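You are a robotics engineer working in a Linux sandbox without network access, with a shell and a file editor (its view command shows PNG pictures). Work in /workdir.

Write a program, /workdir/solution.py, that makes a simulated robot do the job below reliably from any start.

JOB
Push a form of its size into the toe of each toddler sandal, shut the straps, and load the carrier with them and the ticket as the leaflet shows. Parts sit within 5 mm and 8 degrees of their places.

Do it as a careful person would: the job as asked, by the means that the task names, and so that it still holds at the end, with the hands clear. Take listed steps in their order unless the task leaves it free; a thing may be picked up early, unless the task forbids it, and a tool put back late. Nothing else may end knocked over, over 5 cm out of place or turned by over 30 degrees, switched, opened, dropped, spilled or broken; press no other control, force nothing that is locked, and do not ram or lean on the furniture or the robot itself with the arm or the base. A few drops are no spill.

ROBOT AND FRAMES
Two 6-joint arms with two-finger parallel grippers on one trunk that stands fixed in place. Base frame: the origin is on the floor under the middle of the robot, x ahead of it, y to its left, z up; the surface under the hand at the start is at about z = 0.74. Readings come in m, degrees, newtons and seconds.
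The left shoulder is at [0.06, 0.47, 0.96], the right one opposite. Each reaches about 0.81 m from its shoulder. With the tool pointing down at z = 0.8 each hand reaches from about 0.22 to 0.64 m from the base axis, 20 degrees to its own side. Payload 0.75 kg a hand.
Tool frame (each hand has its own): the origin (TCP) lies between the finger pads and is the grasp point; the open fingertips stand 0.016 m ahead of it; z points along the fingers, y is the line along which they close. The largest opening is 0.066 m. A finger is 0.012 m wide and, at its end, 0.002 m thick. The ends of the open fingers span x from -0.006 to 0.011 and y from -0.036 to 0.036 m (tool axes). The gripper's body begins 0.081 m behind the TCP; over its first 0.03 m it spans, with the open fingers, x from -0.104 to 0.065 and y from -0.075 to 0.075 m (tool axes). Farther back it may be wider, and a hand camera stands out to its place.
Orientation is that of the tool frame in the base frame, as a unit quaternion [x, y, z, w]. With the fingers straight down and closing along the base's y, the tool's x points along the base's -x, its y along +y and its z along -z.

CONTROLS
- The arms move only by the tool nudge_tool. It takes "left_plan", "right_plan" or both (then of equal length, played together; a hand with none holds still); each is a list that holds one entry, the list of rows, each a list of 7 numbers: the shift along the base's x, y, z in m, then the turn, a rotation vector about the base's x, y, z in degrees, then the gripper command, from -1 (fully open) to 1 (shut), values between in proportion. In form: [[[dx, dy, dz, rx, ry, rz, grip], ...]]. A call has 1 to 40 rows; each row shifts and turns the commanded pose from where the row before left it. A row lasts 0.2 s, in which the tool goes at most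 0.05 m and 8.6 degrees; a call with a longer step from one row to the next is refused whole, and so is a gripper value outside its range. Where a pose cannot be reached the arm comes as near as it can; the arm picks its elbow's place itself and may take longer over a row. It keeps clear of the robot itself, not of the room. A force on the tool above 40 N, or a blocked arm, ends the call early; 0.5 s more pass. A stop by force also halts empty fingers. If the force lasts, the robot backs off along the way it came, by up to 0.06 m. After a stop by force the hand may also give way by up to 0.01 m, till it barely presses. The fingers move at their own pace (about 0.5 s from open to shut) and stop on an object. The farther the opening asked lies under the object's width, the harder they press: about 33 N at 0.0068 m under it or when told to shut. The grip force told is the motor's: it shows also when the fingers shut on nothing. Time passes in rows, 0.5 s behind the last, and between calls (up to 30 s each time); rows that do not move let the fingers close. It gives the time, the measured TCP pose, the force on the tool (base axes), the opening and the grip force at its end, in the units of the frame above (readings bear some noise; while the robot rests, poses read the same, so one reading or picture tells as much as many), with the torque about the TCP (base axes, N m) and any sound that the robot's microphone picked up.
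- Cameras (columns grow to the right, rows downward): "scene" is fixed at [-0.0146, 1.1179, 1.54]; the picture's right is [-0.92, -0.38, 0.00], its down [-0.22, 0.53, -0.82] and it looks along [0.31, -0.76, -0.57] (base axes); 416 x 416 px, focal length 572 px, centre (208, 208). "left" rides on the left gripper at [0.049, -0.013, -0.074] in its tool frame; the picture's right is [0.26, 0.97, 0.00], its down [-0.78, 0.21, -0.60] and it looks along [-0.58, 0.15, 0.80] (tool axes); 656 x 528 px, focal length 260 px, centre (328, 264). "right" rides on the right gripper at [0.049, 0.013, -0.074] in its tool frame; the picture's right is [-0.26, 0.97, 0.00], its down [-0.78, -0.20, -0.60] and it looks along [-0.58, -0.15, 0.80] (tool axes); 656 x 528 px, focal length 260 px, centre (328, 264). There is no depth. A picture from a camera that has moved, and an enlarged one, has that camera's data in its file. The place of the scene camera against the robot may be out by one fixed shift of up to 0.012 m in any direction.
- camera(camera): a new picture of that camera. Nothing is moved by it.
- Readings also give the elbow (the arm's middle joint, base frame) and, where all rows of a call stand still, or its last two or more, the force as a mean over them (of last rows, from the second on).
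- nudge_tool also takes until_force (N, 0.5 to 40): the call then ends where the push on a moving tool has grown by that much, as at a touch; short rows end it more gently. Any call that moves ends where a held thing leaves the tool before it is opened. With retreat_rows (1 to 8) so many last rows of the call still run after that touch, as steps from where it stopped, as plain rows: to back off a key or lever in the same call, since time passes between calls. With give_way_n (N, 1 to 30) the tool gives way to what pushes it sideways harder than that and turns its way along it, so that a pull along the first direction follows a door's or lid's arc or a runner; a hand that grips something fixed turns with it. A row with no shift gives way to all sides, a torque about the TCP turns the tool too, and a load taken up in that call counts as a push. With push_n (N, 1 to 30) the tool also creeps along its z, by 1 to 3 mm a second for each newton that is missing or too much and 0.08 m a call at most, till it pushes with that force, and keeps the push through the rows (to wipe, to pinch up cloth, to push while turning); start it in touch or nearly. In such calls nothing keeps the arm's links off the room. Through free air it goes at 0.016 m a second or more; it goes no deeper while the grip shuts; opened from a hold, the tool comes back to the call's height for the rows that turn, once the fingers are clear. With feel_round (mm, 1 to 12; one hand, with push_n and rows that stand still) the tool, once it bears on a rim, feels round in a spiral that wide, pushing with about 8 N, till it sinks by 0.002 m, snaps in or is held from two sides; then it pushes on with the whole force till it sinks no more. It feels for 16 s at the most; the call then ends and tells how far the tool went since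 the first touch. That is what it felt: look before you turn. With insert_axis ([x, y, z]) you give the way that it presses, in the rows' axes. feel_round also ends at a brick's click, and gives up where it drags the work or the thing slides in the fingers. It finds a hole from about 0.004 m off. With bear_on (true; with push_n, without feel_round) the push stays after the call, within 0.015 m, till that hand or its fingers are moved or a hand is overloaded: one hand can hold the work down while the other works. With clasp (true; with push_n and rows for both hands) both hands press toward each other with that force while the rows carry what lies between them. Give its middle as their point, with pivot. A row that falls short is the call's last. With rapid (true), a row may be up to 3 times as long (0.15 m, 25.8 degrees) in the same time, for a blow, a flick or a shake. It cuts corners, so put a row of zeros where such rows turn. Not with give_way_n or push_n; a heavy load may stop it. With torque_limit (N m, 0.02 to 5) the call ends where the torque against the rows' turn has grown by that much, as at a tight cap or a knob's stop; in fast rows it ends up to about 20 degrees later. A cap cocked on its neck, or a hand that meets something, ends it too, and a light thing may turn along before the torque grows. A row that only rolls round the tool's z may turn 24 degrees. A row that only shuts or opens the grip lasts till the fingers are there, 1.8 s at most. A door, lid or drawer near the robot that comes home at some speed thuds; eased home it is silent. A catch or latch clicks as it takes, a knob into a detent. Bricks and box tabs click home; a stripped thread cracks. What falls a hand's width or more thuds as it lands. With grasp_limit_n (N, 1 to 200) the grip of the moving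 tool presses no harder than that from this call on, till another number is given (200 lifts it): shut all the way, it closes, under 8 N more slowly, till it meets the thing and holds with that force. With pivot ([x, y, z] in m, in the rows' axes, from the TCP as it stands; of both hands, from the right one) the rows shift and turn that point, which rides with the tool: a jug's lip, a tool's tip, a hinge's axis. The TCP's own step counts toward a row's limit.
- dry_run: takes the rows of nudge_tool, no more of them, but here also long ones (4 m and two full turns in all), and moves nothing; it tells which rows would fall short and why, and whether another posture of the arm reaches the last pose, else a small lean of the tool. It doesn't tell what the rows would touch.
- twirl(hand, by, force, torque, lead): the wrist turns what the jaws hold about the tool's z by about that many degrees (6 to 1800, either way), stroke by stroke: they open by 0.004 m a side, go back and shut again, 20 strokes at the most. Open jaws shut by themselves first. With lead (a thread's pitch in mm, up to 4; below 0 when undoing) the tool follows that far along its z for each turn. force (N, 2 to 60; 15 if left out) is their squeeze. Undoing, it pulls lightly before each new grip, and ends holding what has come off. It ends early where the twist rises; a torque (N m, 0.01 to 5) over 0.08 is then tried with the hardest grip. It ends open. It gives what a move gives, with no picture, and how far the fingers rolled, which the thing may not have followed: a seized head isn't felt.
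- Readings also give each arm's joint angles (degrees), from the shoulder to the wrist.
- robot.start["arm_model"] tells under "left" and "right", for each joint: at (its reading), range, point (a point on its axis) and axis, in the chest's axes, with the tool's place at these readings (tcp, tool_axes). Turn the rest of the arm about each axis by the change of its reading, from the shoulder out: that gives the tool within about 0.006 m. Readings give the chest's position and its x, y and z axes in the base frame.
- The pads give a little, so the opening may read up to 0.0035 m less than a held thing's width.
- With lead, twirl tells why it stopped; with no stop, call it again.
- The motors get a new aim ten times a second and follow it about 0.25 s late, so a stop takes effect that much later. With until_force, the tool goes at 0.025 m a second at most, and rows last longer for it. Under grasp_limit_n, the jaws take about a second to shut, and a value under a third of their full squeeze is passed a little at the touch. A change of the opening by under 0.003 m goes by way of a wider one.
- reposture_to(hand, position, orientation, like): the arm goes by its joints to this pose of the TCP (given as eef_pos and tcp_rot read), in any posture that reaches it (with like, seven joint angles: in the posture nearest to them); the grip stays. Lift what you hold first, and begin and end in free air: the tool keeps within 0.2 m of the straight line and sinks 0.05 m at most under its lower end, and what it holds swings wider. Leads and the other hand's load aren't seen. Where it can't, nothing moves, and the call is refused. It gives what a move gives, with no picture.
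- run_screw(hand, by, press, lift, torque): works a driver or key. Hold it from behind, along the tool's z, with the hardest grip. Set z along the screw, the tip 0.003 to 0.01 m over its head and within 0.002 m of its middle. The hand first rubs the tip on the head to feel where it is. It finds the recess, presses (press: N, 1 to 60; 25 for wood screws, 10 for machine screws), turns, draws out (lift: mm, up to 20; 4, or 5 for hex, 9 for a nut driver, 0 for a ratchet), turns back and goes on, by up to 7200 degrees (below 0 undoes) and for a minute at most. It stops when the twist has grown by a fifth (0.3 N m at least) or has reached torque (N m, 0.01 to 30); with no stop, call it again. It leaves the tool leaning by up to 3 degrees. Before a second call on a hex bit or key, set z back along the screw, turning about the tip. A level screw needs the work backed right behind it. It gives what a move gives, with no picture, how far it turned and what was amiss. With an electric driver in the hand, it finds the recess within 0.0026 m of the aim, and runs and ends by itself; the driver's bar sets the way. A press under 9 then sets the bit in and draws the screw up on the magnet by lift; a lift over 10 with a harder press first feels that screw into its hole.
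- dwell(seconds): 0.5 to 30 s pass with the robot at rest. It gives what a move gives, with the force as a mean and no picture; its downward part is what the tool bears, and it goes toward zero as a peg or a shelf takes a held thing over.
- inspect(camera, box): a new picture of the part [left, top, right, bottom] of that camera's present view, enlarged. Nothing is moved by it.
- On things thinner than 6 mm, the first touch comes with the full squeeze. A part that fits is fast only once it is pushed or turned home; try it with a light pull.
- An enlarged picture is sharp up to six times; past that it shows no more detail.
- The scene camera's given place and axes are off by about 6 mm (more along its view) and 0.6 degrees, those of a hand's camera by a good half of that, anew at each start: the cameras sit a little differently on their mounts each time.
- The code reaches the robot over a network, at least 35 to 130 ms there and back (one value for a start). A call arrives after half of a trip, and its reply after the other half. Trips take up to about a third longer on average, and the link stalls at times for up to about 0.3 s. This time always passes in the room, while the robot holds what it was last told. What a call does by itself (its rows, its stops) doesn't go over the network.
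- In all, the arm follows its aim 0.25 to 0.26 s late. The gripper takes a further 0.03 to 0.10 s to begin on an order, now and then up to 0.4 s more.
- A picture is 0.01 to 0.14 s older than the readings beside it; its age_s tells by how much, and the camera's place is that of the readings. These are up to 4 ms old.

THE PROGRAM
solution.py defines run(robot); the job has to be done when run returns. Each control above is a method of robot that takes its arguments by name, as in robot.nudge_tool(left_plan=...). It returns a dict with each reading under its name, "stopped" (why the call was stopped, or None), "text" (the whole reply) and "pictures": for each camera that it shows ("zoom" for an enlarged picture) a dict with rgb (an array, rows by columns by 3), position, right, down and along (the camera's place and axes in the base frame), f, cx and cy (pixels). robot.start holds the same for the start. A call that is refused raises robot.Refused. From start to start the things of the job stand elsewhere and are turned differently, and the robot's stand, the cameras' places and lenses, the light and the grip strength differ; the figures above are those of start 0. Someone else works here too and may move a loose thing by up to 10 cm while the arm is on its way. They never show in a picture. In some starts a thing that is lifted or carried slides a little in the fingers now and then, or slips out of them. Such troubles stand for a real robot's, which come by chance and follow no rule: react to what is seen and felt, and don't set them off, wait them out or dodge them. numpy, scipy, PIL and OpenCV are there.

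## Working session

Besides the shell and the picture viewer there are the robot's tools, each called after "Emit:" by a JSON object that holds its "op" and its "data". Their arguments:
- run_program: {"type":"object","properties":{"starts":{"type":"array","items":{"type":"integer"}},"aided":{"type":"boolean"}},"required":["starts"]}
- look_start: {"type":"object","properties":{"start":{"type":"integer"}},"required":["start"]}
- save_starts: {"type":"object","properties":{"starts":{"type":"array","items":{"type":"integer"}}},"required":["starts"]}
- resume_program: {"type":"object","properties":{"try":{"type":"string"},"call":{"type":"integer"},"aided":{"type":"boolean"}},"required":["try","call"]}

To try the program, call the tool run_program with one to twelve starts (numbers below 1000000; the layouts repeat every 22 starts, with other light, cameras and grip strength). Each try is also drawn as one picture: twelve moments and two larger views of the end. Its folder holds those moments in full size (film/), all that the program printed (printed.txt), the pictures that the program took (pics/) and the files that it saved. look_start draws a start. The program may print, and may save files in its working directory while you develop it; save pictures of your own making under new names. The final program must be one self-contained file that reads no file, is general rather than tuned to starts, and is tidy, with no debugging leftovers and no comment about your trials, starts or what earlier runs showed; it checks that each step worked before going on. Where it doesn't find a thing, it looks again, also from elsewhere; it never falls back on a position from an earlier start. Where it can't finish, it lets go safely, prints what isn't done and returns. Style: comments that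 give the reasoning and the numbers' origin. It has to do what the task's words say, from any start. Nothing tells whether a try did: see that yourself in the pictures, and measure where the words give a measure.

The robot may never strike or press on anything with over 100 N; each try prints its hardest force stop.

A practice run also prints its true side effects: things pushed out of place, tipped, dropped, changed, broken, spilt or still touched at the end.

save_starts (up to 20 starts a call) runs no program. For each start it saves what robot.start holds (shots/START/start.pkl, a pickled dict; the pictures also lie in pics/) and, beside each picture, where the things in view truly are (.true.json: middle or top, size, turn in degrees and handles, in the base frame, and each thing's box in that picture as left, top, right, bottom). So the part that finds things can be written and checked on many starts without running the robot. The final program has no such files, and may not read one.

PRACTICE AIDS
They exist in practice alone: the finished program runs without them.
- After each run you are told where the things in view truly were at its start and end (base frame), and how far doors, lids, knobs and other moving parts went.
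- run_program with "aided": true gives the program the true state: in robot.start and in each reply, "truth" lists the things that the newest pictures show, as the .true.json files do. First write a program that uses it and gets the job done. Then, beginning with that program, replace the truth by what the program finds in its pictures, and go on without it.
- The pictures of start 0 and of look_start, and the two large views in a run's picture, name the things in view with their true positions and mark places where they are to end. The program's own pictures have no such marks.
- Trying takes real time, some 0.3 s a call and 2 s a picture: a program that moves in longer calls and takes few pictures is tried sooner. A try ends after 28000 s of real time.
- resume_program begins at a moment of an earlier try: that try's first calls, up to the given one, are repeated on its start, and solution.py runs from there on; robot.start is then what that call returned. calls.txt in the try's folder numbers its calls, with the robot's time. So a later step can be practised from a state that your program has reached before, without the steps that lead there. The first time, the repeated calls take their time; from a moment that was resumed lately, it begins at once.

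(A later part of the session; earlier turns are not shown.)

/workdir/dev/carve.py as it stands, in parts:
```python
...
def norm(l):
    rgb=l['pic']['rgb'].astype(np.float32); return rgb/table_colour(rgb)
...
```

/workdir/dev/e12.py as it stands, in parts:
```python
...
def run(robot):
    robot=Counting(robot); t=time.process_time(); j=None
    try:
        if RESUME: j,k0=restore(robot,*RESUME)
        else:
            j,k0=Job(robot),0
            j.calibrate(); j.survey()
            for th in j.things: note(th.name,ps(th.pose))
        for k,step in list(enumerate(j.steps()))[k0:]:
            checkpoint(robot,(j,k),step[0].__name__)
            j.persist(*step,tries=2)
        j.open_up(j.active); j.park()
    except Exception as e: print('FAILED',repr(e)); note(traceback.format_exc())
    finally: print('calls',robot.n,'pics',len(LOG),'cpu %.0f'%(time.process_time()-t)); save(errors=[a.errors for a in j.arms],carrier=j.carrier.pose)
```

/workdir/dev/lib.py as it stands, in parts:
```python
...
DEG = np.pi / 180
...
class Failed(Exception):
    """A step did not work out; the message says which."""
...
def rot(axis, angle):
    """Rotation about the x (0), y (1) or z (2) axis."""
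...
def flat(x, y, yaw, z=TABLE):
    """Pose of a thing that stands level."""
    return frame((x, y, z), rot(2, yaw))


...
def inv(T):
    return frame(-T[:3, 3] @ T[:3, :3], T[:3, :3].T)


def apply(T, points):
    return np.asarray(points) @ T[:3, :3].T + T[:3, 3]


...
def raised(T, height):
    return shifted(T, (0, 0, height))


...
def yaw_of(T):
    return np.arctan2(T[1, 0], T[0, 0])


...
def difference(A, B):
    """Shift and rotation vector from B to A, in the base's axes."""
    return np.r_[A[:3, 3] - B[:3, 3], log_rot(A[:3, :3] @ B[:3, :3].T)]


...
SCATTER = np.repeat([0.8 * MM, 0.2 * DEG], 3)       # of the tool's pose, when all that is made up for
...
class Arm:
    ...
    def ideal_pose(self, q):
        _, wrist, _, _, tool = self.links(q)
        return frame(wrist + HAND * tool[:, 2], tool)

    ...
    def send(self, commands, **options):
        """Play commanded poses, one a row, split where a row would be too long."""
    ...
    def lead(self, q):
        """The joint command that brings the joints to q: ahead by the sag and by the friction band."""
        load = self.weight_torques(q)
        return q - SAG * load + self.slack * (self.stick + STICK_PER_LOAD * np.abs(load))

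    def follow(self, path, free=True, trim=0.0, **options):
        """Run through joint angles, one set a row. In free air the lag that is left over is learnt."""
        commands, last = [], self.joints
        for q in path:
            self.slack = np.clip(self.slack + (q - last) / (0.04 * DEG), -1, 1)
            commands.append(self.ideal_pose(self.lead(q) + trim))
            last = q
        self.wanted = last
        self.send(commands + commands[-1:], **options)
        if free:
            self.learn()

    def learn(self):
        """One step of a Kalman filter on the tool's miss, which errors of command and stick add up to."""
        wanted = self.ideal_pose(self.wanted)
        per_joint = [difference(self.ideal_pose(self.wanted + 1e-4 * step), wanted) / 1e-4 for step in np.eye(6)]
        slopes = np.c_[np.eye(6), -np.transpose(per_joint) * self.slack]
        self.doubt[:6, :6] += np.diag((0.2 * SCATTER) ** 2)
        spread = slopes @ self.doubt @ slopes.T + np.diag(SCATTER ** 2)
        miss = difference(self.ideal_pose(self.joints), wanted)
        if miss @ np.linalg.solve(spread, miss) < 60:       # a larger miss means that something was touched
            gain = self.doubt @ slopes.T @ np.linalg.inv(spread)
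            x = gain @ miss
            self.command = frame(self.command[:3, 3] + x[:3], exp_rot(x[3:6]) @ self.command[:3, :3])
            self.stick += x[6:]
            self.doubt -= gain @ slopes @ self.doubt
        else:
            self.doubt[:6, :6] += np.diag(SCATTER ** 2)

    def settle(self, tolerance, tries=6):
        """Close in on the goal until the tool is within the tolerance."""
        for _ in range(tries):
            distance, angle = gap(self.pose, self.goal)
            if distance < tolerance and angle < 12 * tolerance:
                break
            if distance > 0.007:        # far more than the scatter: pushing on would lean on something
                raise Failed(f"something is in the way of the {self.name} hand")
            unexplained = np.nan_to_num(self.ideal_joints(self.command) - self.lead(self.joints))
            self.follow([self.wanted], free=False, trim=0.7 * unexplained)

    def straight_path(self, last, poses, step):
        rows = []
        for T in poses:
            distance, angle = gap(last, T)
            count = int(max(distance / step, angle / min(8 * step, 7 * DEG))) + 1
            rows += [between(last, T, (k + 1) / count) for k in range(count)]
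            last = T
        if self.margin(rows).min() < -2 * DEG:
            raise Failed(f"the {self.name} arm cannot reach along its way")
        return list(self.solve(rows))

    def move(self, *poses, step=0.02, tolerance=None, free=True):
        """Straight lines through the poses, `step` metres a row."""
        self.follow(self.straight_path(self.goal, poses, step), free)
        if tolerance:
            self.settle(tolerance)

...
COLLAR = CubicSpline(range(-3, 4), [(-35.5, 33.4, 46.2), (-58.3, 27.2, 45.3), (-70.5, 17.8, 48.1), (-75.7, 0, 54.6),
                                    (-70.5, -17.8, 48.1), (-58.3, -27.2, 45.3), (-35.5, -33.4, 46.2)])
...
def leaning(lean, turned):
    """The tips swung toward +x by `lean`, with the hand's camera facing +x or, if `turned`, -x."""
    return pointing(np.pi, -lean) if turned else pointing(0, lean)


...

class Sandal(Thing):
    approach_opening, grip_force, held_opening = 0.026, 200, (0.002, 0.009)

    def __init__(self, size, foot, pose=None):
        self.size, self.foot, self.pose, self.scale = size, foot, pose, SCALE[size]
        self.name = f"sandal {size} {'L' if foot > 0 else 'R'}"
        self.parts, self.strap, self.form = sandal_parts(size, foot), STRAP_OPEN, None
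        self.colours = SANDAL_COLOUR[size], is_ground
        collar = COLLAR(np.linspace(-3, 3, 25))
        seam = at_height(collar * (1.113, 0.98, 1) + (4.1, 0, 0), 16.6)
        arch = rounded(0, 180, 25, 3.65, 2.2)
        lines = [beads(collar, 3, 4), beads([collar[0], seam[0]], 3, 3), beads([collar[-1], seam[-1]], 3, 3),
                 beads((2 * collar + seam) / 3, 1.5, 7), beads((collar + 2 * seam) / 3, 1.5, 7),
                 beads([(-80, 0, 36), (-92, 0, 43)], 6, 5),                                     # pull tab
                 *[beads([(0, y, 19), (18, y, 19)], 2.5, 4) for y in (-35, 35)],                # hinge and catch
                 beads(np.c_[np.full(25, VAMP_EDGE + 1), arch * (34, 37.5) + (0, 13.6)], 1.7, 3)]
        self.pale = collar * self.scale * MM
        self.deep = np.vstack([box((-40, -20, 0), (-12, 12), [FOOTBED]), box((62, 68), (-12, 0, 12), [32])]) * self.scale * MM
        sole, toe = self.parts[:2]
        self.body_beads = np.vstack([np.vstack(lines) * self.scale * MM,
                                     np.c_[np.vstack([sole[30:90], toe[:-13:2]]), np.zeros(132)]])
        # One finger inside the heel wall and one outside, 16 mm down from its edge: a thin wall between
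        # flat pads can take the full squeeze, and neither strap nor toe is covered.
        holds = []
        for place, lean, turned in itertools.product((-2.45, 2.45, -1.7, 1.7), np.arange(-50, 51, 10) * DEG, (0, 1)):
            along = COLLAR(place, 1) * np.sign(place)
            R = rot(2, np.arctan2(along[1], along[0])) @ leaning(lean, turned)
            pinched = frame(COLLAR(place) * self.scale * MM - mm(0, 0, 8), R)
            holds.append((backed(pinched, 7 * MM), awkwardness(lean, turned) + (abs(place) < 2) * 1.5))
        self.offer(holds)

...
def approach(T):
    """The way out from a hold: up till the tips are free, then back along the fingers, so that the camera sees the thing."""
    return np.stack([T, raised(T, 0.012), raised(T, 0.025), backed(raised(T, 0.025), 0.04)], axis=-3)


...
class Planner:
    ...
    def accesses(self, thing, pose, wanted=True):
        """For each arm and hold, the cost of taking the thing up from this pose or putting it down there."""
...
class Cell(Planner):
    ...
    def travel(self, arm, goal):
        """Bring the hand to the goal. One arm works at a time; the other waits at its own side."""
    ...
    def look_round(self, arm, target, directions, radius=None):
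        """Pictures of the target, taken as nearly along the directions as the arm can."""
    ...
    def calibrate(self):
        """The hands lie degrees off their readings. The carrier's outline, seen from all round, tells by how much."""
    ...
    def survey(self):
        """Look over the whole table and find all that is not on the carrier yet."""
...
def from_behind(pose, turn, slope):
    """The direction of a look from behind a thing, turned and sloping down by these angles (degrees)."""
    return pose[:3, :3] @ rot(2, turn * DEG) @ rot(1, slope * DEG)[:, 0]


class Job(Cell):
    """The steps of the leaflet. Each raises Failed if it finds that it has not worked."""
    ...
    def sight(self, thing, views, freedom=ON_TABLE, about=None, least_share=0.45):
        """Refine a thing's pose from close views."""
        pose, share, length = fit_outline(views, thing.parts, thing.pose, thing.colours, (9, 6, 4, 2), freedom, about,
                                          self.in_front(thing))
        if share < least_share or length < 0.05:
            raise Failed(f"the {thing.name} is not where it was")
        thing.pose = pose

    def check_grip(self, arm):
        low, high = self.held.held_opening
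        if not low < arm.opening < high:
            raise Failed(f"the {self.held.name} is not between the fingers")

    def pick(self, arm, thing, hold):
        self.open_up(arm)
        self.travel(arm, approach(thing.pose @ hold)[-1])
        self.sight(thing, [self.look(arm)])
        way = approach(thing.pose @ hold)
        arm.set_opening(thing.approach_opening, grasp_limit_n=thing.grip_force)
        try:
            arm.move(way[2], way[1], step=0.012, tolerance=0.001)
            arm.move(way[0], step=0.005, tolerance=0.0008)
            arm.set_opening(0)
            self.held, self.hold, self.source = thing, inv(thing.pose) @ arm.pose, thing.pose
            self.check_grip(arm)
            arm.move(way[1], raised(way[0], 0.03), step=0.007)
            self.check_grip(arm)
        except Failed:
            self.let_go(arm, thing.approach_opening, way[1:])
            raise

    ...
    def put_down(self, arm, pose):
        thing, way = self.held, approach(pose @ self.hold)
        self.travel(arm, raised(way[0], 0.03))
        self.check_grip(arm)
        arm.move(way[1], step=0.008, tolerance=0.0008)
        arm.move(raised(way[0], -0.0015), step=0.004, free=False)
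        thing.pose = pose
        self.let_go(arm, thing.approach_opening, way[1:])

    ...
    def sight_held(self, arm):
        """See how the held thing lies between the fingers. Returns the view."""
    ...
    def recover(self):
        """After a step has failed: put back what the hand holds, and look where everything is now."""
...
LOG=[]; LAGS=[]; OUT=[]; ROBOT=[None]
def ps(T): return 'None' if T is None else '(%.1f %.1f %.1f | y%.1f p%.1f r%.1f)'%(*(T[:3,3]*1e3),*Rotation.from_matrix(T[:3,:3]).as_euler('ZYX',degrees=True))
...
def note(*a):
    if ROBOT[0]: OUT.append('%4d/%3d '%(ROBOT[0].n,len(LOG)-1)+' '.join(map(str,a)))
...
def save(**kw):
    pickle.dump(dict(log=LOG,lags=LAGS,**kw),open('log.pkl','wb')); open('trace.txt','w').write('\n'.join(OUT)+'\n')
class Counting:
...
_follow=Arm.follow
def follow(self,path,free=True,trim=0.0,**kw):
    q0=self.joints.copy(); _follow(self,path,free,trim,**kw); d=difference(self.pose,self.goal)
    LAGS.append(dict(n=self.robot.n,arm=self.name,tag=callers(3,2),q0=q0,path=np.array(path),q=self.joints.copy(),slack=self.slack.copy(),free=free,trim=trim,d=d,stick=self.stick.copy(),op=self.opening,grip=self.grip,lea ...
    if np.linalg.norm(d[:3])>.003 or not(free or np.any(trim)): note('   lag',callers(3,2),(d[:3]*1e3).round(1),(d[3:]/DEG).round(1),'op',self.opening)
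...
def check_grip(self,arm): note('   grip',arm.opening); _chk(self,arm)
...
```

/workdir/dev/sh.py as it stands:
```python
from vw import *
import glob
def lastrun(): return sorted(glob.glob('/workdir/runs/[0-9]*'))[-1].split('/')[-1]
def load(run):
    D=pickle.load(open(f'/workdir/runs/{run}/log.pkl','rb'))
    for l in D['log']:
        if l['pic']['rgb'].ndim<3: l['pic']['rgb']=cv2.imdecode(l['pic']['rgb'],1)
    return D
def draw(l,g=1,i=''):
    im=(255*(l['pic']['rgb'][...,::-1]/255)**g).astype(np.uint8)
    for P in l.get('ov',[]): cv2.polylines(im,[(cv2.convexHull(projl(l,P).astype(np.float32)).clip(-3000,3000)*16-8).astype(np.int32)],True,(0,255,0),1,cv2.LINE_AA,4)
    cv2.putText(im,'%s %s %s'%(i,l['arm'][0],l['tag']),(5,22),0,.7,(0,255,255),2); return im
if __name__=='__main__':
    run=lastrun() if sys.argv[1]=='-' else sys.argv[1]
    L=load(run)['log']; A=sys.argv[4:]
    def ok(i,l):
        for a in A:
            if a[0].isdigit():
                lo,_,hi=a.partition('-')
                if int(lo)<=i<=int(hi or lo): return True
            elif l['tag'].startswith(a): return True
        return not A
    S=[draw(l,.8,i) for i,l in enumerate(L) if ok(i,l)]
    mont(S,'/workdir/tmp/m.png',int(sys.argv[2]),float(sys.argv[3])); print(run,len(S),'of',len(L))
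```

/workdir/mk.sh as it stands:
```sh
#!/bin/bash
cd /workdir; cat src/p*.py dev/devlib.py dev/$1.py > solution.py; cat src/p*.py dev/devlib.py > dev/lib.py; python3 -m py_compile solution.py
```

Emit:
{"op": "run_program", "data": {"starts": [6,8]}}

```text
start 6: the program ran to its end; ended at 364 s after 194 calls; force stops 0; side effects: none; picture: runs/025_start6/film.png
truly, at the start (base frame, m): sandal carrier middle [0.531, -0.095, 0.754], turned -88.0 degrees; pink left toddler sandal middle [0.321, -0.478, 0.77], turned 19.0 degrees; large toe form middle [0.337, 0.14, 0.757], turned 180.0 degrees; pink right toddler sandal middle [0.577, 0.229, 0.77], turned -84.0 degrees; large toe form middle [0.327, -0.126, 0.757], turned 30.0 degrees; yellow left toddler sandal middle [0.509, -0.411, 0.767], turned 8.0 degrees; small toe form middle [0.327, 0.007, 0.756], turned 102.0 degrees; yellow right toddler sandal middle [0.376, 0.281, 0.767], turned -28.0 degrees; lot ticket middle [0.616, -0.46, 0.785], turned -54.0 degrees; yellow left toddler sandal strap middle [0.563, -0.389, 0.791], turned to 95.1 degrees (shut 0.0, open 125.0); pink left toddler sandal strap middle [0.376, -0.442, 0.797], turned to 95.1 degrees (shut 0.0, open 125.0); ticket stand middle [0.616, -0.46, 0.752], turned -54.0 degrees; yellow right toddler sandal strap middle [0.333, 0.32, 0.79], turned to 95.1 degrees (shut 0.0, open 125.0); pink right toddler sandal strap middle [0.585, 0.294, 0.796], turned to 95.1 degrees (shut 0.0, open 125.0); roll of size stickers middle [0.83, -0.455, 0.753], turned -90.0 degrees; roll of size stickers middle [0.845, -0.36, 0.753], turned -90.0 degrees
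truly, at the end (base frame, m): sandal carrier middle [0.531, -0.095, 0.754], turned -88.0 degrees; pink left toddler sandal middle [0.321, -0.478, 0.77], turned 19.0 degrees; large toe form middle [0.337, 0.14, 0.757], turned 180.0 degrees; pink right toddler sandal middle [0.577, 0.229, 0.77], turned -84.0 degrees; large toe form middle [0.327, -0.126, 0.757], turned 30.0 degrees; yellow left toddler sandal middle [0.509, -0.411, 0.767], turned 8.0 degrees; small toe form middle [0.327, 0.007, 0.756], turned 102.0 degrees; yellow right toddler sandal middle [0.376, 0.281, 0.767], turned -28.0 degrees; lot ticket middle [0.616, -0.46, 0.785], turned -54.0 degrees; pink right toddler sandal strap middle [0.585, 0.294, 0.796], turned to 95.1 degrees (shut 0.0, open 125.0); yellow right toddler sandal strap middle [0.333, 0.32, 0.79], turned to 95.1 degrees (shut 0.0, open 125.0); yellow left toddler sandal strap middle [0.563, -0.389, 0.791], turned to 95.1 degrees (shut 0.0, open 125.0); pink left toddler sandal strap middle [0.376, -0.442, 0.797], turned to 95.1 degrees (shut 0.0, open 125.0); ticket stand middle [0.616, -0.46, 0.752], turned -54.0 degrees; wide shoe form middle [0.81, 0.321, 0.793], turned -84.0 degrees; wide shoe form middle [0.81, 0.321, 0.787], turned -84.0 degrees
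truly, parts that move: yellow left toddler sandal strap turns from 0 (shut) to 125 (open) degrees: 95.1 at the start, 95.1 to 95.1 on the way, 95.1 at the end; pink left toddler sandal strap turns from 0 (shut) to 125 (open) degrees: 95.1 at the start, 95.1 to 95.1 on the way, 95.1 at the end; yellow right toddler sandal strap turns from 0 (shut) to 125 (open) degrees: 95.1 at the start, 95.1 to 95.1 on the way, 95.1 at the end; pink right toddler sandal strap turns from 0 (shut) to 125 (open) degrees: 95.1 at the start, 95.1 to 95.1 on the way, 95.1 at the end
old xy [1.12 1.28 1.23 1.2  0.92] z [0.88 0.74 1.2  0.71 0.72] zmean [ 0.1 -0.6  0.2 -0.4 -0.6] [0.17 0.46 0.43 0.08 0.18 0.23]
kal xy [0.98 0.93 1.23 0.83 0.92] z [1.2  1.28 0.67 0.64 0.71] zmean [-0.1 -0.8  0.4 -0.1  0.2] [0.15 0.46 0.37 0.08 0.12 0.19]
kal.7 xy [1.06 0.82 0.61 0.53 0.7 ] z [0.91 1.47 0.95 0.93 0.99] zmean [ 0.1 -0.4 -0.1  0.2  0.4] [0.15 0.48 0.37 0.08 0.11 0.18]
dead xy [1.09 0.91 0.75 0.83 1.  ] z [1.05 1.01 0.83 1.14 1.2 ] zmean [ 0.5 -0.7 -0.7  0.3  0.6] [0.16 0.49 0.37 0.07 0.13 0.18]

start 8: the program ran to its end; ended at 364 s after 194 calls; force stops 0; side effects: none; picture: runs/025_start8/film.png
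truly, at the start (base frame, m): sandal carrier middle [0.529, 0.026, 0.754], turned -88.0 degrees; pink left toddler sandal middle [0.36, -0.358, 0.77], turned -102.0 degrees; large toe form middle [0.312, 0.182, 0.757], turned -159.0 degrees; pink right toddler sandal middle [0.604, 0.385, 0.77], turned 19.0 degrees; large toe form middle [0.344, -0.052, 0.757], turned 15.0 degrees; yellow left toddler sandal middle [0.529, -0.352, 0.767], turned 17.0 degrees; small toe form middle [0.311, 0.048, 0.756], turned 176.0 degrees; yellow right toddler sandal middle [0.408, 0.395, 0.767], turned -174.0 degrees; small toe form middle [0.359, -0.205, 0.756], turned 21.0 degrees; lot ticket middle [0.689, -0.251, 0.785], turned -125.0 degrees; pink left toddler sandal strap middle [0.362, -0.424, 0.797], turned to 95.1 degrees (shut 0.0, open 125.0); yellow left toddler sandal strap middle [0.58, -0.322, 0.791], turned to 95.0 degrees (shut 0.0, open 125.0); yellow right toddler sandal strap middle [0.465, 0.387, 0.79], turned to 95.1 degrees (shut 0.0, open 125.0)
truly, at the end (base frame, m): sandal carrier middle [0.529, 0.026, 0.754], turned -88.0 degrees; pink left toddler sandal middle [0.36, -0.358, 0.77], turned -102.0 degrees; large toe form middle [0.312, 0.182, 0.757], turned -159.0 degrees; pink right toddler sandal middle [0.604, 0.385, 0.77], turned 19.0 degrees; large toe form middle [0.344, -0.052, 0.757], turned 15.0 degrees; yellow left toddler sandal middle [0.529, -0.352, 0.767], turned 17.0 degrees; small toe form middle [0.311, 0.048, 0.756], turned 176.0 degrees; yellow right toddler sandal middle [0.408, 0.395, 0.767], turned -174.0 degrees; small toe form middle [0.359, -0.205, 0.756], turned 21.0 degrees; lot ticket middle [0.689, -0.251, 0.785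], turned -125.0 degrees; yellow right toddler sandal strap middle [0.465, 0.387, 0.79], turned to 95.1 degrees (shut 0.0, open 125.0); pink right toddler sandal strap middle [0.539, 0.378, 0.796], turned to 95.1 degrees (shut 0.0, open 125.0); pink left toddler sandal strap middle [0.362, -0.424, 0.797], turned to 95.1 degrees (shut 0.0, open 125.0); leaflet middle [0.802, 0.081, 0.873], turned -93.0 degrees; yellow left toddler sandal strap middle [0.58, -0.322, 0.791], turned to 95.0 degrees (shut 0.0, open 125.0); wide shoe form middle [0.81, 0.421, 0.793], turned -84.0 degrees
truly, parts that move: pink left toddler sandal strap turns from 0 (shut) to 125 (open) degrees: 95.1 at the start, 95.1 to 95.1 on the way, 95.1 at the end; yellow left toddler sandal strap turns from 0 (shut) to 125 (open) degrees: 95 at the start, 95 to 95 on the way, 95 at the end; yellow right toddler sandal strap turns from 0 (shut) to 125 (open) degrees: 95.1 at the start, 95.1 to 95.1 on the way, 95.1 at the end; pink right toddler sandal strap turns from 0 (shut) to 125 (open) degrees: 95.1 at the start, 95.1 to 95.1 on the way, 95.1 at the end
old xy [0.95 0.73 1.07 0.85 0.65] z [0.97 0.95 0.87 1.24 0.69] zmean [-0.3 -0.3  0.1  0.3  0.2] [0.11 0.5  0.51 0.07 0.23 0.16]
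kal xy [1.   0.5  0.87 0.79 0.77] z [0.53 0.81 0.68 0.91 1.53] zmean [ 0.3 -0.6 -0.2  0.2 -0.3] [0.12 0.48 0.48 0.07 0.2  0.15]
kal.7 xy [0.88 0.61 0.78 0.89 0.65] z [0.76 1.1  0.6  0.65 0.88] zmean [ 0.4 -0.  -0.   0.  -0.2] [0.12 0.5  0.48 0.06 0.17 0.15]
dead xy [1.   0.86 0.7  0.66 0.9 ] z [0.58 0.98 0.68 0.44 1.13] zmean [ 0.5 -0.8 -0.5 -0.2  0.9] [0.12 0.51 0.5  0.06 0.19 0.15]
```

```bash
cd /workdir && python3 - <<'E'
import re
def sub(f,a,b,n=1):
    s=open(f).read(); assert s.count(a)>=1,(f,a); open(f,'w').write(s.replace(a,b) if n==0 else s.replace(a,b,n))
f='src/p2_arm.py'
sub(f,"def follow(self, path, free=True, trim=0.0, **options):","def follow(self, path, free=True, band=1.0):")
sub(f,"(0.04 * DEG), -1, 1)\n            commands.append(self.ideal_pose(self.lead(q) + trim))","(0.04 * DEG), -band, band)\n            commands.append(self.ideal_pose(self.lead(q)))")
sub(f,"self.send(commands + commands[-1:], **options)","self.send(commands + commands[-1:])")
sub(f,"np.diag((0.2 * SCATTER) ** 2)","np.diag((0.5 * SCATTER) ** 2)")
s=open(f).read(); i=s.index("    def settle("); j=s.index("    def straight_path")
s=s[:i]+'''    def settle(self, tolerance):
        """Close in on the goal until the tool is within the tolerance; its height counts half."""
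        for _ in range(4):
            miss = difference(self.pose, self.goal)
            if np.linalg.norm(miss * (1, 1, 0.5, 0.05, 0.05, 0.1)) < tolerance:
                break
            if np.linalg.norm(miss[:3]) > 0.007:        # far more than the scatter: pushing on would lean on something
                raise Failed(f"something is in the way of the {self.name} hand")
            self.follow([self.wanted], band=0.75)       # a joint that is led across its whole band overshoots

'''+s[j:]
open(f,'w').write(s)
f='dev/devlib.py'
sub(f,"def follow(self,path,free=True,trim=0.0,**kw):\n    q0=self.joints.copy(); _follow(self,path,free,trim,**kw)","def follow(self,path,free=True,band=1.0):\n    trim=0.; q0=self.joints.copy(); _follow(self,path,free,band)")
f='src/p6_things.py'
sub(f,"""            along = COLLAR(place, 1) * np.sign(place)
            R = rot(2, np.arctan2(along[1], along[0])) @ leaning(lean, turned)""","""            R = rot(2, -np.sign(place) * WALL_HEADING[abs(place)]) @ leaning(lean, turned)""")
sub(f,"class Sandal(Thing):","WALL_HEADING = {2.45: 18.5 * DEG, 1.7: 26 * DEG}\n\n\nclass Sandal(Thing):")
f='src/p9_job.py'
sub(f,"""        thing, way = self.held, approach(pose @ self.hold)
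        self.travel(arm, raised(way[0], 0.03))
        self.check_grip(arm)
        arm.move(way[1], step=0.008, tolerance=0.0008)""","""        thing = self.held
        self.travel(arm, raised(pose @ self.hold, 0.03))
        self.sight_held(arm)
        way = approach(pose @ self.hold)
        arm.move(way[1], step=0.008, tolerance=0.001)""")
sub(f,"tolerance=0.001)\n            arm.move(way[0], step=0.005, tolerance=0.0008)","tolerance=0.0018)\n            arm.move(way[0], step=0.005, tolerance=0.0013)")
E
cd dev; python3 - <<'E'
import sys; sys.path.insert(0,'.')
from lib import *
for p in (-2.45,2.45,-1.7,1.7):
    a=COLLAR(p,1)*np.sign(p); print(p,COLLAR(p),np.arctan2(a[1],a[0])/DEG)
E
```

```text
-2.45 [-49.7158  29.8716  45.6752] 14.845568285419631
2.45 [-49.7158 -29.8716  45.6752] -14.845568285419631
-1.7 [-62.7961  25.1073  45.4259] 29.598074651802275
1.7 [-62.7961 -25.1073  45.4258] -29.598074651802275
```

```bash
cd /workdir && sed -i 's/WALL_HEADING = {2.45: 18.5 \* DEG, 1.7: 26 \* DEG}/WALL_HEADING = {2.45: 18.5 * DEG, 1.7: 29.6 * DEG}/' src/p6_things.py && cat > dev/e14.py <<'E'
def run(robot):
    robot=Counting(robot); t=time.process_time(); j=Job(robot); rng=np.random.default_rng(0)
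    try:
        j.calibrate(); j.survey()
        for s in j.sandals:
            for trial in range(4):
                try:
                    c=j.accesses(s,s.pose); H=np.array([ (np.sign(h[1,3]),h[0,3]/s.scale<-.058,h[0,0]>0) for h in s.holds])
                    c=c+3*rng.random((2,2,2))[(H[:,0]>0).astype(int),H[:,1].astype(int),H[:,2].astype(int)]+1.5*rng.random(c.shape)
                    a,k=np.unravel_index(c.argmin(),c.shape); arm=j.arms[a]
                    j.pick(arm,s,s.holds[k]); h0=j.hold; P=flat(*j.source[:2,3],yaw_of(j.source))
                    j.put_down(arm,P); h1=j.hold
                    views=j.look_round(arm,apply(s.pose,s.middle),[from_behind(s.pose,t,65) for t in(-50,50)]); j.sight(s,views)
                    note('RESULT',s.name,'hold',ps(s.holds[k]),'inhand',ps(h0@inv(h1)),'final',ps(inv(P)@s.pose))
                except Failed as e: note('FAIL',e); j.recover()
    except Exception as e: print('FAILED',repr(e)); note(traceback.format_exc())
    finally: print('calls',robot.n,'pics',len(LOG),'cpu %.0f'%(time.process_time()-t)); save(errors=[a.errors for a in j.arms],carrier=j.carrier.pose)
E
./mk.sh e14
```

```text
(no output)
```

Emit:
{"op": "run_program", "data": {"starts": [8,10], "aided": true}}

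```text
start 8: the program ran to its end; ended at 962 s after 388 calls; force stops 0; side effects: none; picture: runs/026_start8/film.png
truly, at the start (base frame, m): sandal carrier middle [0.529, 0.026, 0.754], turned -88.0 degrees; pink left toddler sandal middle [0.36, -0.358, 0.77], turned -102.0 degrees; large toe form middle [0.312, 0.182, 0.757], turned -159.0 degrees; pink right toddler sandal middle [0.604, 0.385, 0.77], turned 19.0 degrees; large toe form middle [0.344, -0.052, 0.757], turned 15.0 degrees; yellow left toddler sandal middle [0.529, -0.352, 0.767], turned 17.0 degrees; small toe form middle [0.311, 0.048, 0.756], turned 176.0 degrees; yellow right toddler sandal middle [0.408, 0.395, 0.767], turned -174.0 degrees; small toe form middle [0.359, -0.205, 0.756], turned 21.0 degrees; lot ticket middle [0.689, -0.251, 0.785], turned -125.0 degrees; pink left toddler sandal strap middle [0.362, -0.424, 0.797], turned to 95.1 degrees (shut 0.0, open 125.0); yellow left toddler sandal strap middle [0.58, -0.322, 0.791], turned to 95.0 degrees (shut 0.0, open 125.0); yellow right toddler sandal strap middle [0.465, 0.387, 0.79], turned to 95.1 degrees (shut 0.0, open 125.0)
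truly, at the end (base frame, m): sandal carrier middle [0.529, 0.026, 0.754], turned -88.0 degrees; pink left toddler sandal middle [0.416, -0.432, 0.77], turned -107.0 degrees; large toe form middle [0.312, 0.182, 0.757], turned -159.0 degrees; pink right toddler sandal middle [0.604, 0.386, 0.77], turned 13.0 degrees; large toe form middle [0.344, -0.052, 0.757], turned 15.0 degrees; yellow left toddler sandal middle [0.533, -0.349, 0.767], turned 14.0 degrees; small toe form middle [0.311, 0.048, 0.756], turned 176.0 degrees; yellow right toddler sandal middle [0.408, 0.392, 0.767], turned -174.0 degrees; small toe form middle [0.359, -0.205, 0.756], turned 21.0 degrees; lot ticket middle [0.689, -0.251, 0.785], turned -125.0 degrees; yellow right toddler sandal strap middle [0.467, 0.384, 0.789], turned to 97.9 degrees (shut 0.0, open 125.0); pink right toddler sandal strap middle [0.534, 0.386, 0.792], turned to 102.2 degrees (shut 0.0, open 125.0); pink left toddler sandal strap middle [0.411, -0.5, 0.794], turned to 100.0 degrees (shut 0.0, open 125.0); wide shoe form middle [0.81, 0.421, 0.793], turned -84.0 degrees; wide shoe form middle [0.81, 0.421, 0.787], turned -84.0 degrees; wide shoe form middle [0.809, 0.42, 0.781], turned -84.0 degrees
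truly, parts that move: pink left toddler sandal strap turns from 0 (shut) to 125 (open) degrees: 95.1 at the start, 95.1 to 100 on the way, 100 at the end; yellow left toddler sandal strap turns from 0 (shut) to 125 (open) degrees: 95 at the start, 95 to 114.8 on the way, 114.8 at the end; yellow right toddler sandal strap turns from 0 (shut) to 125 (open) degrees: 95.1 at the start, 95 to 97.9 on the way, 97.9 at the end; pink right toddler sandal strap turns from 0 (shut) to 125 (open) degrees: 95.1 at the start, 95.1 to 102.2 on the way, 102.2 at the end
calls 388 pics 90 cpu 45

start 10: the program ran to its end; ended at 1417 s after 449 calls; force stops 0; side effects: none; picture: runs/026_start10/film.png
truly, at the start (base frame, m): sandal carrier middle [0.511, 0.13, 0.754], turned -90.0 degrees; pink left toddler sandal middle [0.38, -0.233, 0.77], turned -31.0 degrees; large toe form middle [0.345, 0.327, 0.757], turned 169.0 degrees; pink right toddler sandal middle [0.538, 0.462, 0.77], turned 79.0 degrees; large toe form middle [0.308, 0.059, 0.757], turned 0.0 degrees; yellow left toddler sandal middle [0.526, -0.249, 0.767], turned 6.0 degrees; small toe form middle [0.326, 0.166, 0.756], turned -53.0 degrees; yellow right toddler sandal middle [0.324, 0.512, 0.767], turned -121.0 degrees; small toe form middle [0.289, -0.05, 0.756], turned 23.0 degrees; lot ticket middle [0.649, -0.228, 0.785], turned -109.0 degrees; pink right toddler sandal strap middle [0.511, 0.403, 0.796], turned to 95.1 degrees (shut 0.0, open 125.0); yellow right toddler sandal strap middle [0.365, 0.554, 0.79], turned to 95.1 degrees (shut 0.0, open 125.0); pink left toddler sandal strap middle [0.442, -0.252, 0.797], turned to 95.1 degrees (shut 0.0, open 125.0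); yellow left toddler sandal strap middle [0.581, -0.229, 0.791], turned to 95.1 degrees (shut 0.0, open 125.0)
truly, at the end (base frame, m): sandal carrier middle [0.511, 0.13, 0.754], turned -90.0 degrees; pink left toddler sandal middle [0.34, -0.162, 0.77], turned -37.0 degrees; large toe form middle [0.345, 0.327, 0.757], turned 169.0 degrees; pink right toddler sandal middle [0.542, 0.462, 0.77], turned 76.0 degrees; large toe form middle [0.308, 0.059, 0.757], turned 0.0 degrees; yellow left toddler sandal middle [0.526, -0.25, 0.767], turned 8.0 degrees; small toe form middle [0.326, 0.166, 0.756], turned -53.0 degrees; yellow right toddler sandal middle [0.327, 0.512, 0.767], turned -120.0 degrees; small toe form middle [0.289, -0.05, 0.756], turned 23.0 degrees; lot ticket middle [0.649, -0.228, 0.785], turned -109.0 degrees; yellow right toddler sandal strap middle [0.371, 0.561, 0.782], turned to 111.7 degrees (shut 0.0, open 125.0); pink left toddler sandal strap middle [0.4, -0.189, 0.796], turned to 96.7 degrees (shut 0.0, open 125.0); yellow left toddler sandal strap middle [0.581, -0.228, 0.79], turned to 96.4 degrees (shut 0.0, open 125.0); pink right toddler sandal strap middle [0.511, 0.401, 0.793], turned to 101.4 degrees (shut 0.0, open 125.0); ticket stand middle [0.649, -0.228, 0.752], turned -109.0 degrees
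truly, parts that move: pink right toddler sandal strap turns from 0 (shut) to 125 (open) degrees: 95.1 at the start, 95.1 to 101.4 on the way, 101.4 at the end; yellow right toddler sandal strap turns from 0 (shut) to 125 (open) degrees: 95.1 at the start, 95.1 to 111.7 on the way, 111.7 at the end; pink left toddler sandal strap turns from 0 (shut) to 125 (open) degrees: 95.1 at the start, 95 to 96.8 on the way, 96.7 at the end; yellow left toddler sandal strap turns from 0 (shut) to 125 (open) degrees: 95.1 at the start, 95.1 to 96.4 on the way, 96.4 at the end
calls 449 pics 132 cpu 114
```

```bash
cd /workdir && grep -hE "RESULT|FAIL|STOP|SOUND" runs/026_start8/trace.txt runs/026_start10/trace.txt | sed 's/RESULT sandal//' | cut -c1-200; grep -h "fit sight_held" runs/026_start*/trace.txt | awk '{print $(NF-2),$NF}' | tr '\n' ';'; echo;  grep -h "fit sight<pick" runs/026_start*/trace.txt | awk '{print $(NF-2),$NF}' | tr '\n' ';'
```

```text
  53/ 18 FAIL the sandal 24 L is not where it was
  91/ 28  24 L hold (-50.9 29.5 44.6 | y-161.5 p10.0 r180.0) inhand (0.3 0.6 0.5 | y0.6 p1.0 r-0.7) final (-0.0 -1.7 -0.0 | y0.4 p-0.0 r0.0)
 111/ 32  24 L hold (-50.9 29.5 44.6 | y-161.5 p10.0 r180.0) inhand (-0.1 0.1 0.8 | y0.5 p0.9 r-0.9) final (-0.3 -0.4 -0.0 | y0.3 p-0.0 r0.0)
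 130/ 36  24 L hold (-49.7 -29.9 44.7 | y161.5 p0.0 r-180.0) inhand (0.3 -2.0 -0.4 | y-1.3 p1.1 r-0.3) final (-0.3 0.3 -0.0 | y-0.3 p-0.0 r-0.0)
 154/ 40  24 R hold (-46.4 -31.0 43.7 | y-18.5 p30.0 r180.0) inhand (6.4 -6.0 5.3 | y-5.8 p-5.1 r-2.1) final (-3.3 0.5 -0.0 | y1.6 p0.0 r-0.0)
 177/ 44  24 R hold (-50.9 29.5 44.6 | y-161.5 p10.0 r180.0) inhand (0.3 -0.4 2.3 | y0.8 p-0.6 r-1.3) final (0.0 2.3 0.0 | y0.8 p-0.0 r-0.0)
 201/ 48  24 R hold (-47.4 -30.6 44.3 | y161.5 p-20.0 r-180.0) inhand (-0.2 0.6 1.9 | y1.7 p-1.1 r-0.4) final (-1.1 1.4 0.0 | y-0.3 p-0.0 r-0.0)
 220/ 52  24 R hold (-46.4 -31.0 43.7 | y-18.5 p30.0 r180.0) inhand (-3.4 -0.5 -0.7 | y-0.9 p1.9 r-0.4) final (7.1 -3.2 0.0 | y-5.4 p-0.0 r-0.0)
 242/ 56  21 L hold (-45.6 -26.3 39.8 | y161.5 p10.0 r-180.0) inhand (1.2 0.5 2.4 | y-0.2 p-0.7 r0.9) final (-1.0 0.3 -0.0 | y0.8 p-0.0 r-0.0)
 261/ 60  21 L hold (-45.6 -26.3 39.8 | y161.5 p10.0 r-180.0) inhand (1.8 0.1 2.5 | y-1.2 p-1.2 r1.4) final (-0.9 -0.2 -0.0 | y0.5 p-0.0 r-0.0)
 284/ 64  21 L hold (-43.3 27.1 39.8 | y18.5 p10.0 r180.0) inhand (2.4 3.4 -1.1 | y3.7 p1.3 r0.7) final (-0.9 -0.3 -0.0 | y1.2 p-0.0 r-0.0)
 293/ 66 FAIL the sandal 21 L has turned in the fingers
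 297/ 67    SOUND heard: thud
 330/ 77  21 R hold (-43.3 27.1 39.8 | y-161.5 p-10.0 r180.0) inhand (0.4 -2.2 1.9 | y-0.6 p-0.3 r-1.3) final (0.9 -0.9 -0.0 | y0.5 p-0.0 r0.0)
 350/ 81  21 R hold (-43.3 -27.1 39.8 | y161.5 p-10.0 r-180.0) inhand (-0.6 -1.0 -0.4 | y-0.7 p1.2 r0.3) final (1.0 0.6 -0.0 | y-0.4 p-0.0 r0.0)
 369/ 85  21 R hold (-44.5 -26.7 39.9 | y161.5 p0.0 r-180.0) inhand (-0.4 -1.5 -0.8 | y-1.1 p1.8 r-0.2) final (1.5 0.4 -0.0 | y0.1 p-0.0 r0.0)
 388/ 89  21 R hold (-43.3 27.1 39.8 | y-161.5 p-10.0 r180.0) inhand (-0.2 -1.2 1.7 | y-0.1 p-0.4 r-1.1) final (0.9 -0.1 -0.0 | y0.1 p-0.0 r0.0)
  93/ 27  24 L hold (-50.9 -29.5 44.6 | y161.5 p10.0 r-180.0) inhand (0.8 -1.1 0.6 | y-1.7 p0.4 r0.8) final (0.8 1.0 -0.0 | y-0.0 p0.0 r-0.0)
 113/ 31  24 L hold (-48.6 30.3 44.6 | y18.5 p10.0 r180.0) inhand (-2.7 2.9 -5.0 | y5.0 p6.7 r-1.0) final (0.6 -0.8 -0.0 | y-0.1 p-0.0 r-0.0)
 115/ 32 FAIL the sandal 24 L is not where it was
 151/ 42  24 L hold (-49.7 -29.9 44.7 | y161.5 p0.0 r-180.0) inhand (0.8 -0.7 1.0 | y-0.9 p-0.0 r0.4) final (-0.1 0.5 -0.0 | y-0.3 p-0.0 r-0.0)
 175/ 46  24 R hold (-46.4 -31.0 43.7 | y-18.5 p30.0 r180.0) inhand (-1.3 -2.3 -6.2 | y-2.4 p6.3 r0.4) final (-0.2 -1.0 0.0 | y-1.0 p-0.0 r-0.0)
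 195/ 50  24 R hold (-48.6 30.3 44.6 | y-161.5 p-10.0 r180.0) inhand (1.5 1.2 1.1 | y0.5 p0.5 r-0.4) final (-0.5 0.2 0.0 | y0.4 p-0.0 r-0.0)
 218/ 54  24 R hold (-50.9 -29.5 44.6 | y161.5 p10.0 r-180.0) inhand (-0.0 -2.9 -0.7 | y-3.1 p-0.1 r-1.0) final (-1.2 0.2 0.0 | y-1.1 p-0.0 r-0.0)
 237/ 58  24 R hold (-49.7 -29.9 44.7 | y-18.5 p0.0 r180.0) inhand (3.2 -4.0 0.8 | y-4.6 p-0.1 r0.2) final (-0.2 0.6 0.0 | y-0.2 p-0.0 r-0.0)
 241/ 59 FAIL the sandal 21 L is not where it was
 260/ 66 FAIL the sandal 21 L is not where it was
 311/ 82  21 L hold (-43.3 27.1 39.8 | y18.5 p10.0 r180.0) inhand (3.4 4.6 0.3 | y3.6 p-1.0 r2.0) final (-1.7 -0.4 -0.0 | y2.0 p-0.0 r-0.0)
 313/ 83 FAIL the sandal 21 L is not where it was
 348/ 96 FAIL the sandal 21 R is not where it was
 383/109 FAIL the sandal 21 R is not where it was
 411/117 FAIL the sandal 21 R has turned in the fingers
 415/118    SOUND heard: thud
 433/125 FAIL the sandal 21 R is not where it was
0.60 0.37;0.87 0.23;0.70 0.41;0.50 0.22;0.64 0.37;0.57 0.38;0.72 0.26;0.77 0.20;0.35 0.24;0.35 0.23;0.83 0.37;0.81 0.37;0.84 0.42;0.67 0.21;0.68 0.38;0.70 0.29;0.48 0.22;0.64 0.27;0.61 0.28;0.75 0.20;0.39 0.27;0.35 0.27;0.71 0.35;0.68 0.29;0.66 0.29;0.66 0.35;
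0.61 0.54;0.78 0.35;0.00 0.00;0.65 0.53;0.46 0.36;0.67 0.51;0.64 0.51;0.82 0.42;0.35 0.48;0.31 0.47;0.51 0.35;0.29 0.53;0.41 0.45;0.42 0.46;0.51 0.46;0.42 0.46;0.00 0.00;0.78 0.53;0.72 0.53;0.78 0.54;0.51 0.36;0.53 0.50;0.56 0.52;0.52 0.36;0.55 0.45;0.55 0.45;0.70 0.35;0.47 0.53;0.57 0.45;0.81 0.50;0.58 0.51;0.50 0.45;
```

```bash
cd /workdir/dev && export OMP_NUM_THREADS=1 && python3 off.py 026_start10 59 83 96 117 80 29
```

```text
59 sandal 21 L (524.3 -245.9 740.0 | y95.3 p-0.0 r-0.0) (524.0 -246.1 740.0 | y94.8 p-0.0 r-0.0) (np.float64(0.3472803347280335), np.float64(0.47800000000000004))
83 sandal 21 L (524.0 -247.2 740.0 | y97.5 p-0.0 r-0.0) (527.2 -244.1 740.0 | y101.0 p0.0 r-0.0) (np.float64(0.2916666666666667), np.float64(0.528))
96 sandal 21 R (331.9 507.2 740.0 | y-31.2 p-0.0 r0.0) (331.1 508.1 740.0 | y-30.8 p-0.0 r-0.0) (np.float64(0.41333333333333333), np.float64(0.45))
117 sandal 21 R (329.9 507.6 769.3 | y-31.4 p0.5 r-0.3) (328.7 506.1 768.5 | y-32.3 p3.6 r-0.8) (np.float64(0.35294117647058826), np.float64(0.23800000000000002))
80 sandal 21 L (523.7 -244.6 770.5 | y95.5 p-0.2 r-0.1) (518.7 -241.7 770.8 | y99.0 p-1.1 r1.9) (np.float64(0.7653061224489796), np.float64(0.196))
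29 sandal 24 L (381.4 -226.3 771.4 | y58.8 p-0.2 r-0.2) (377.4 -227.1 766.3 | y63.8 p6.5 r-1.3) (np.float64(0.8672566371681416), np.float64(0.226))
```

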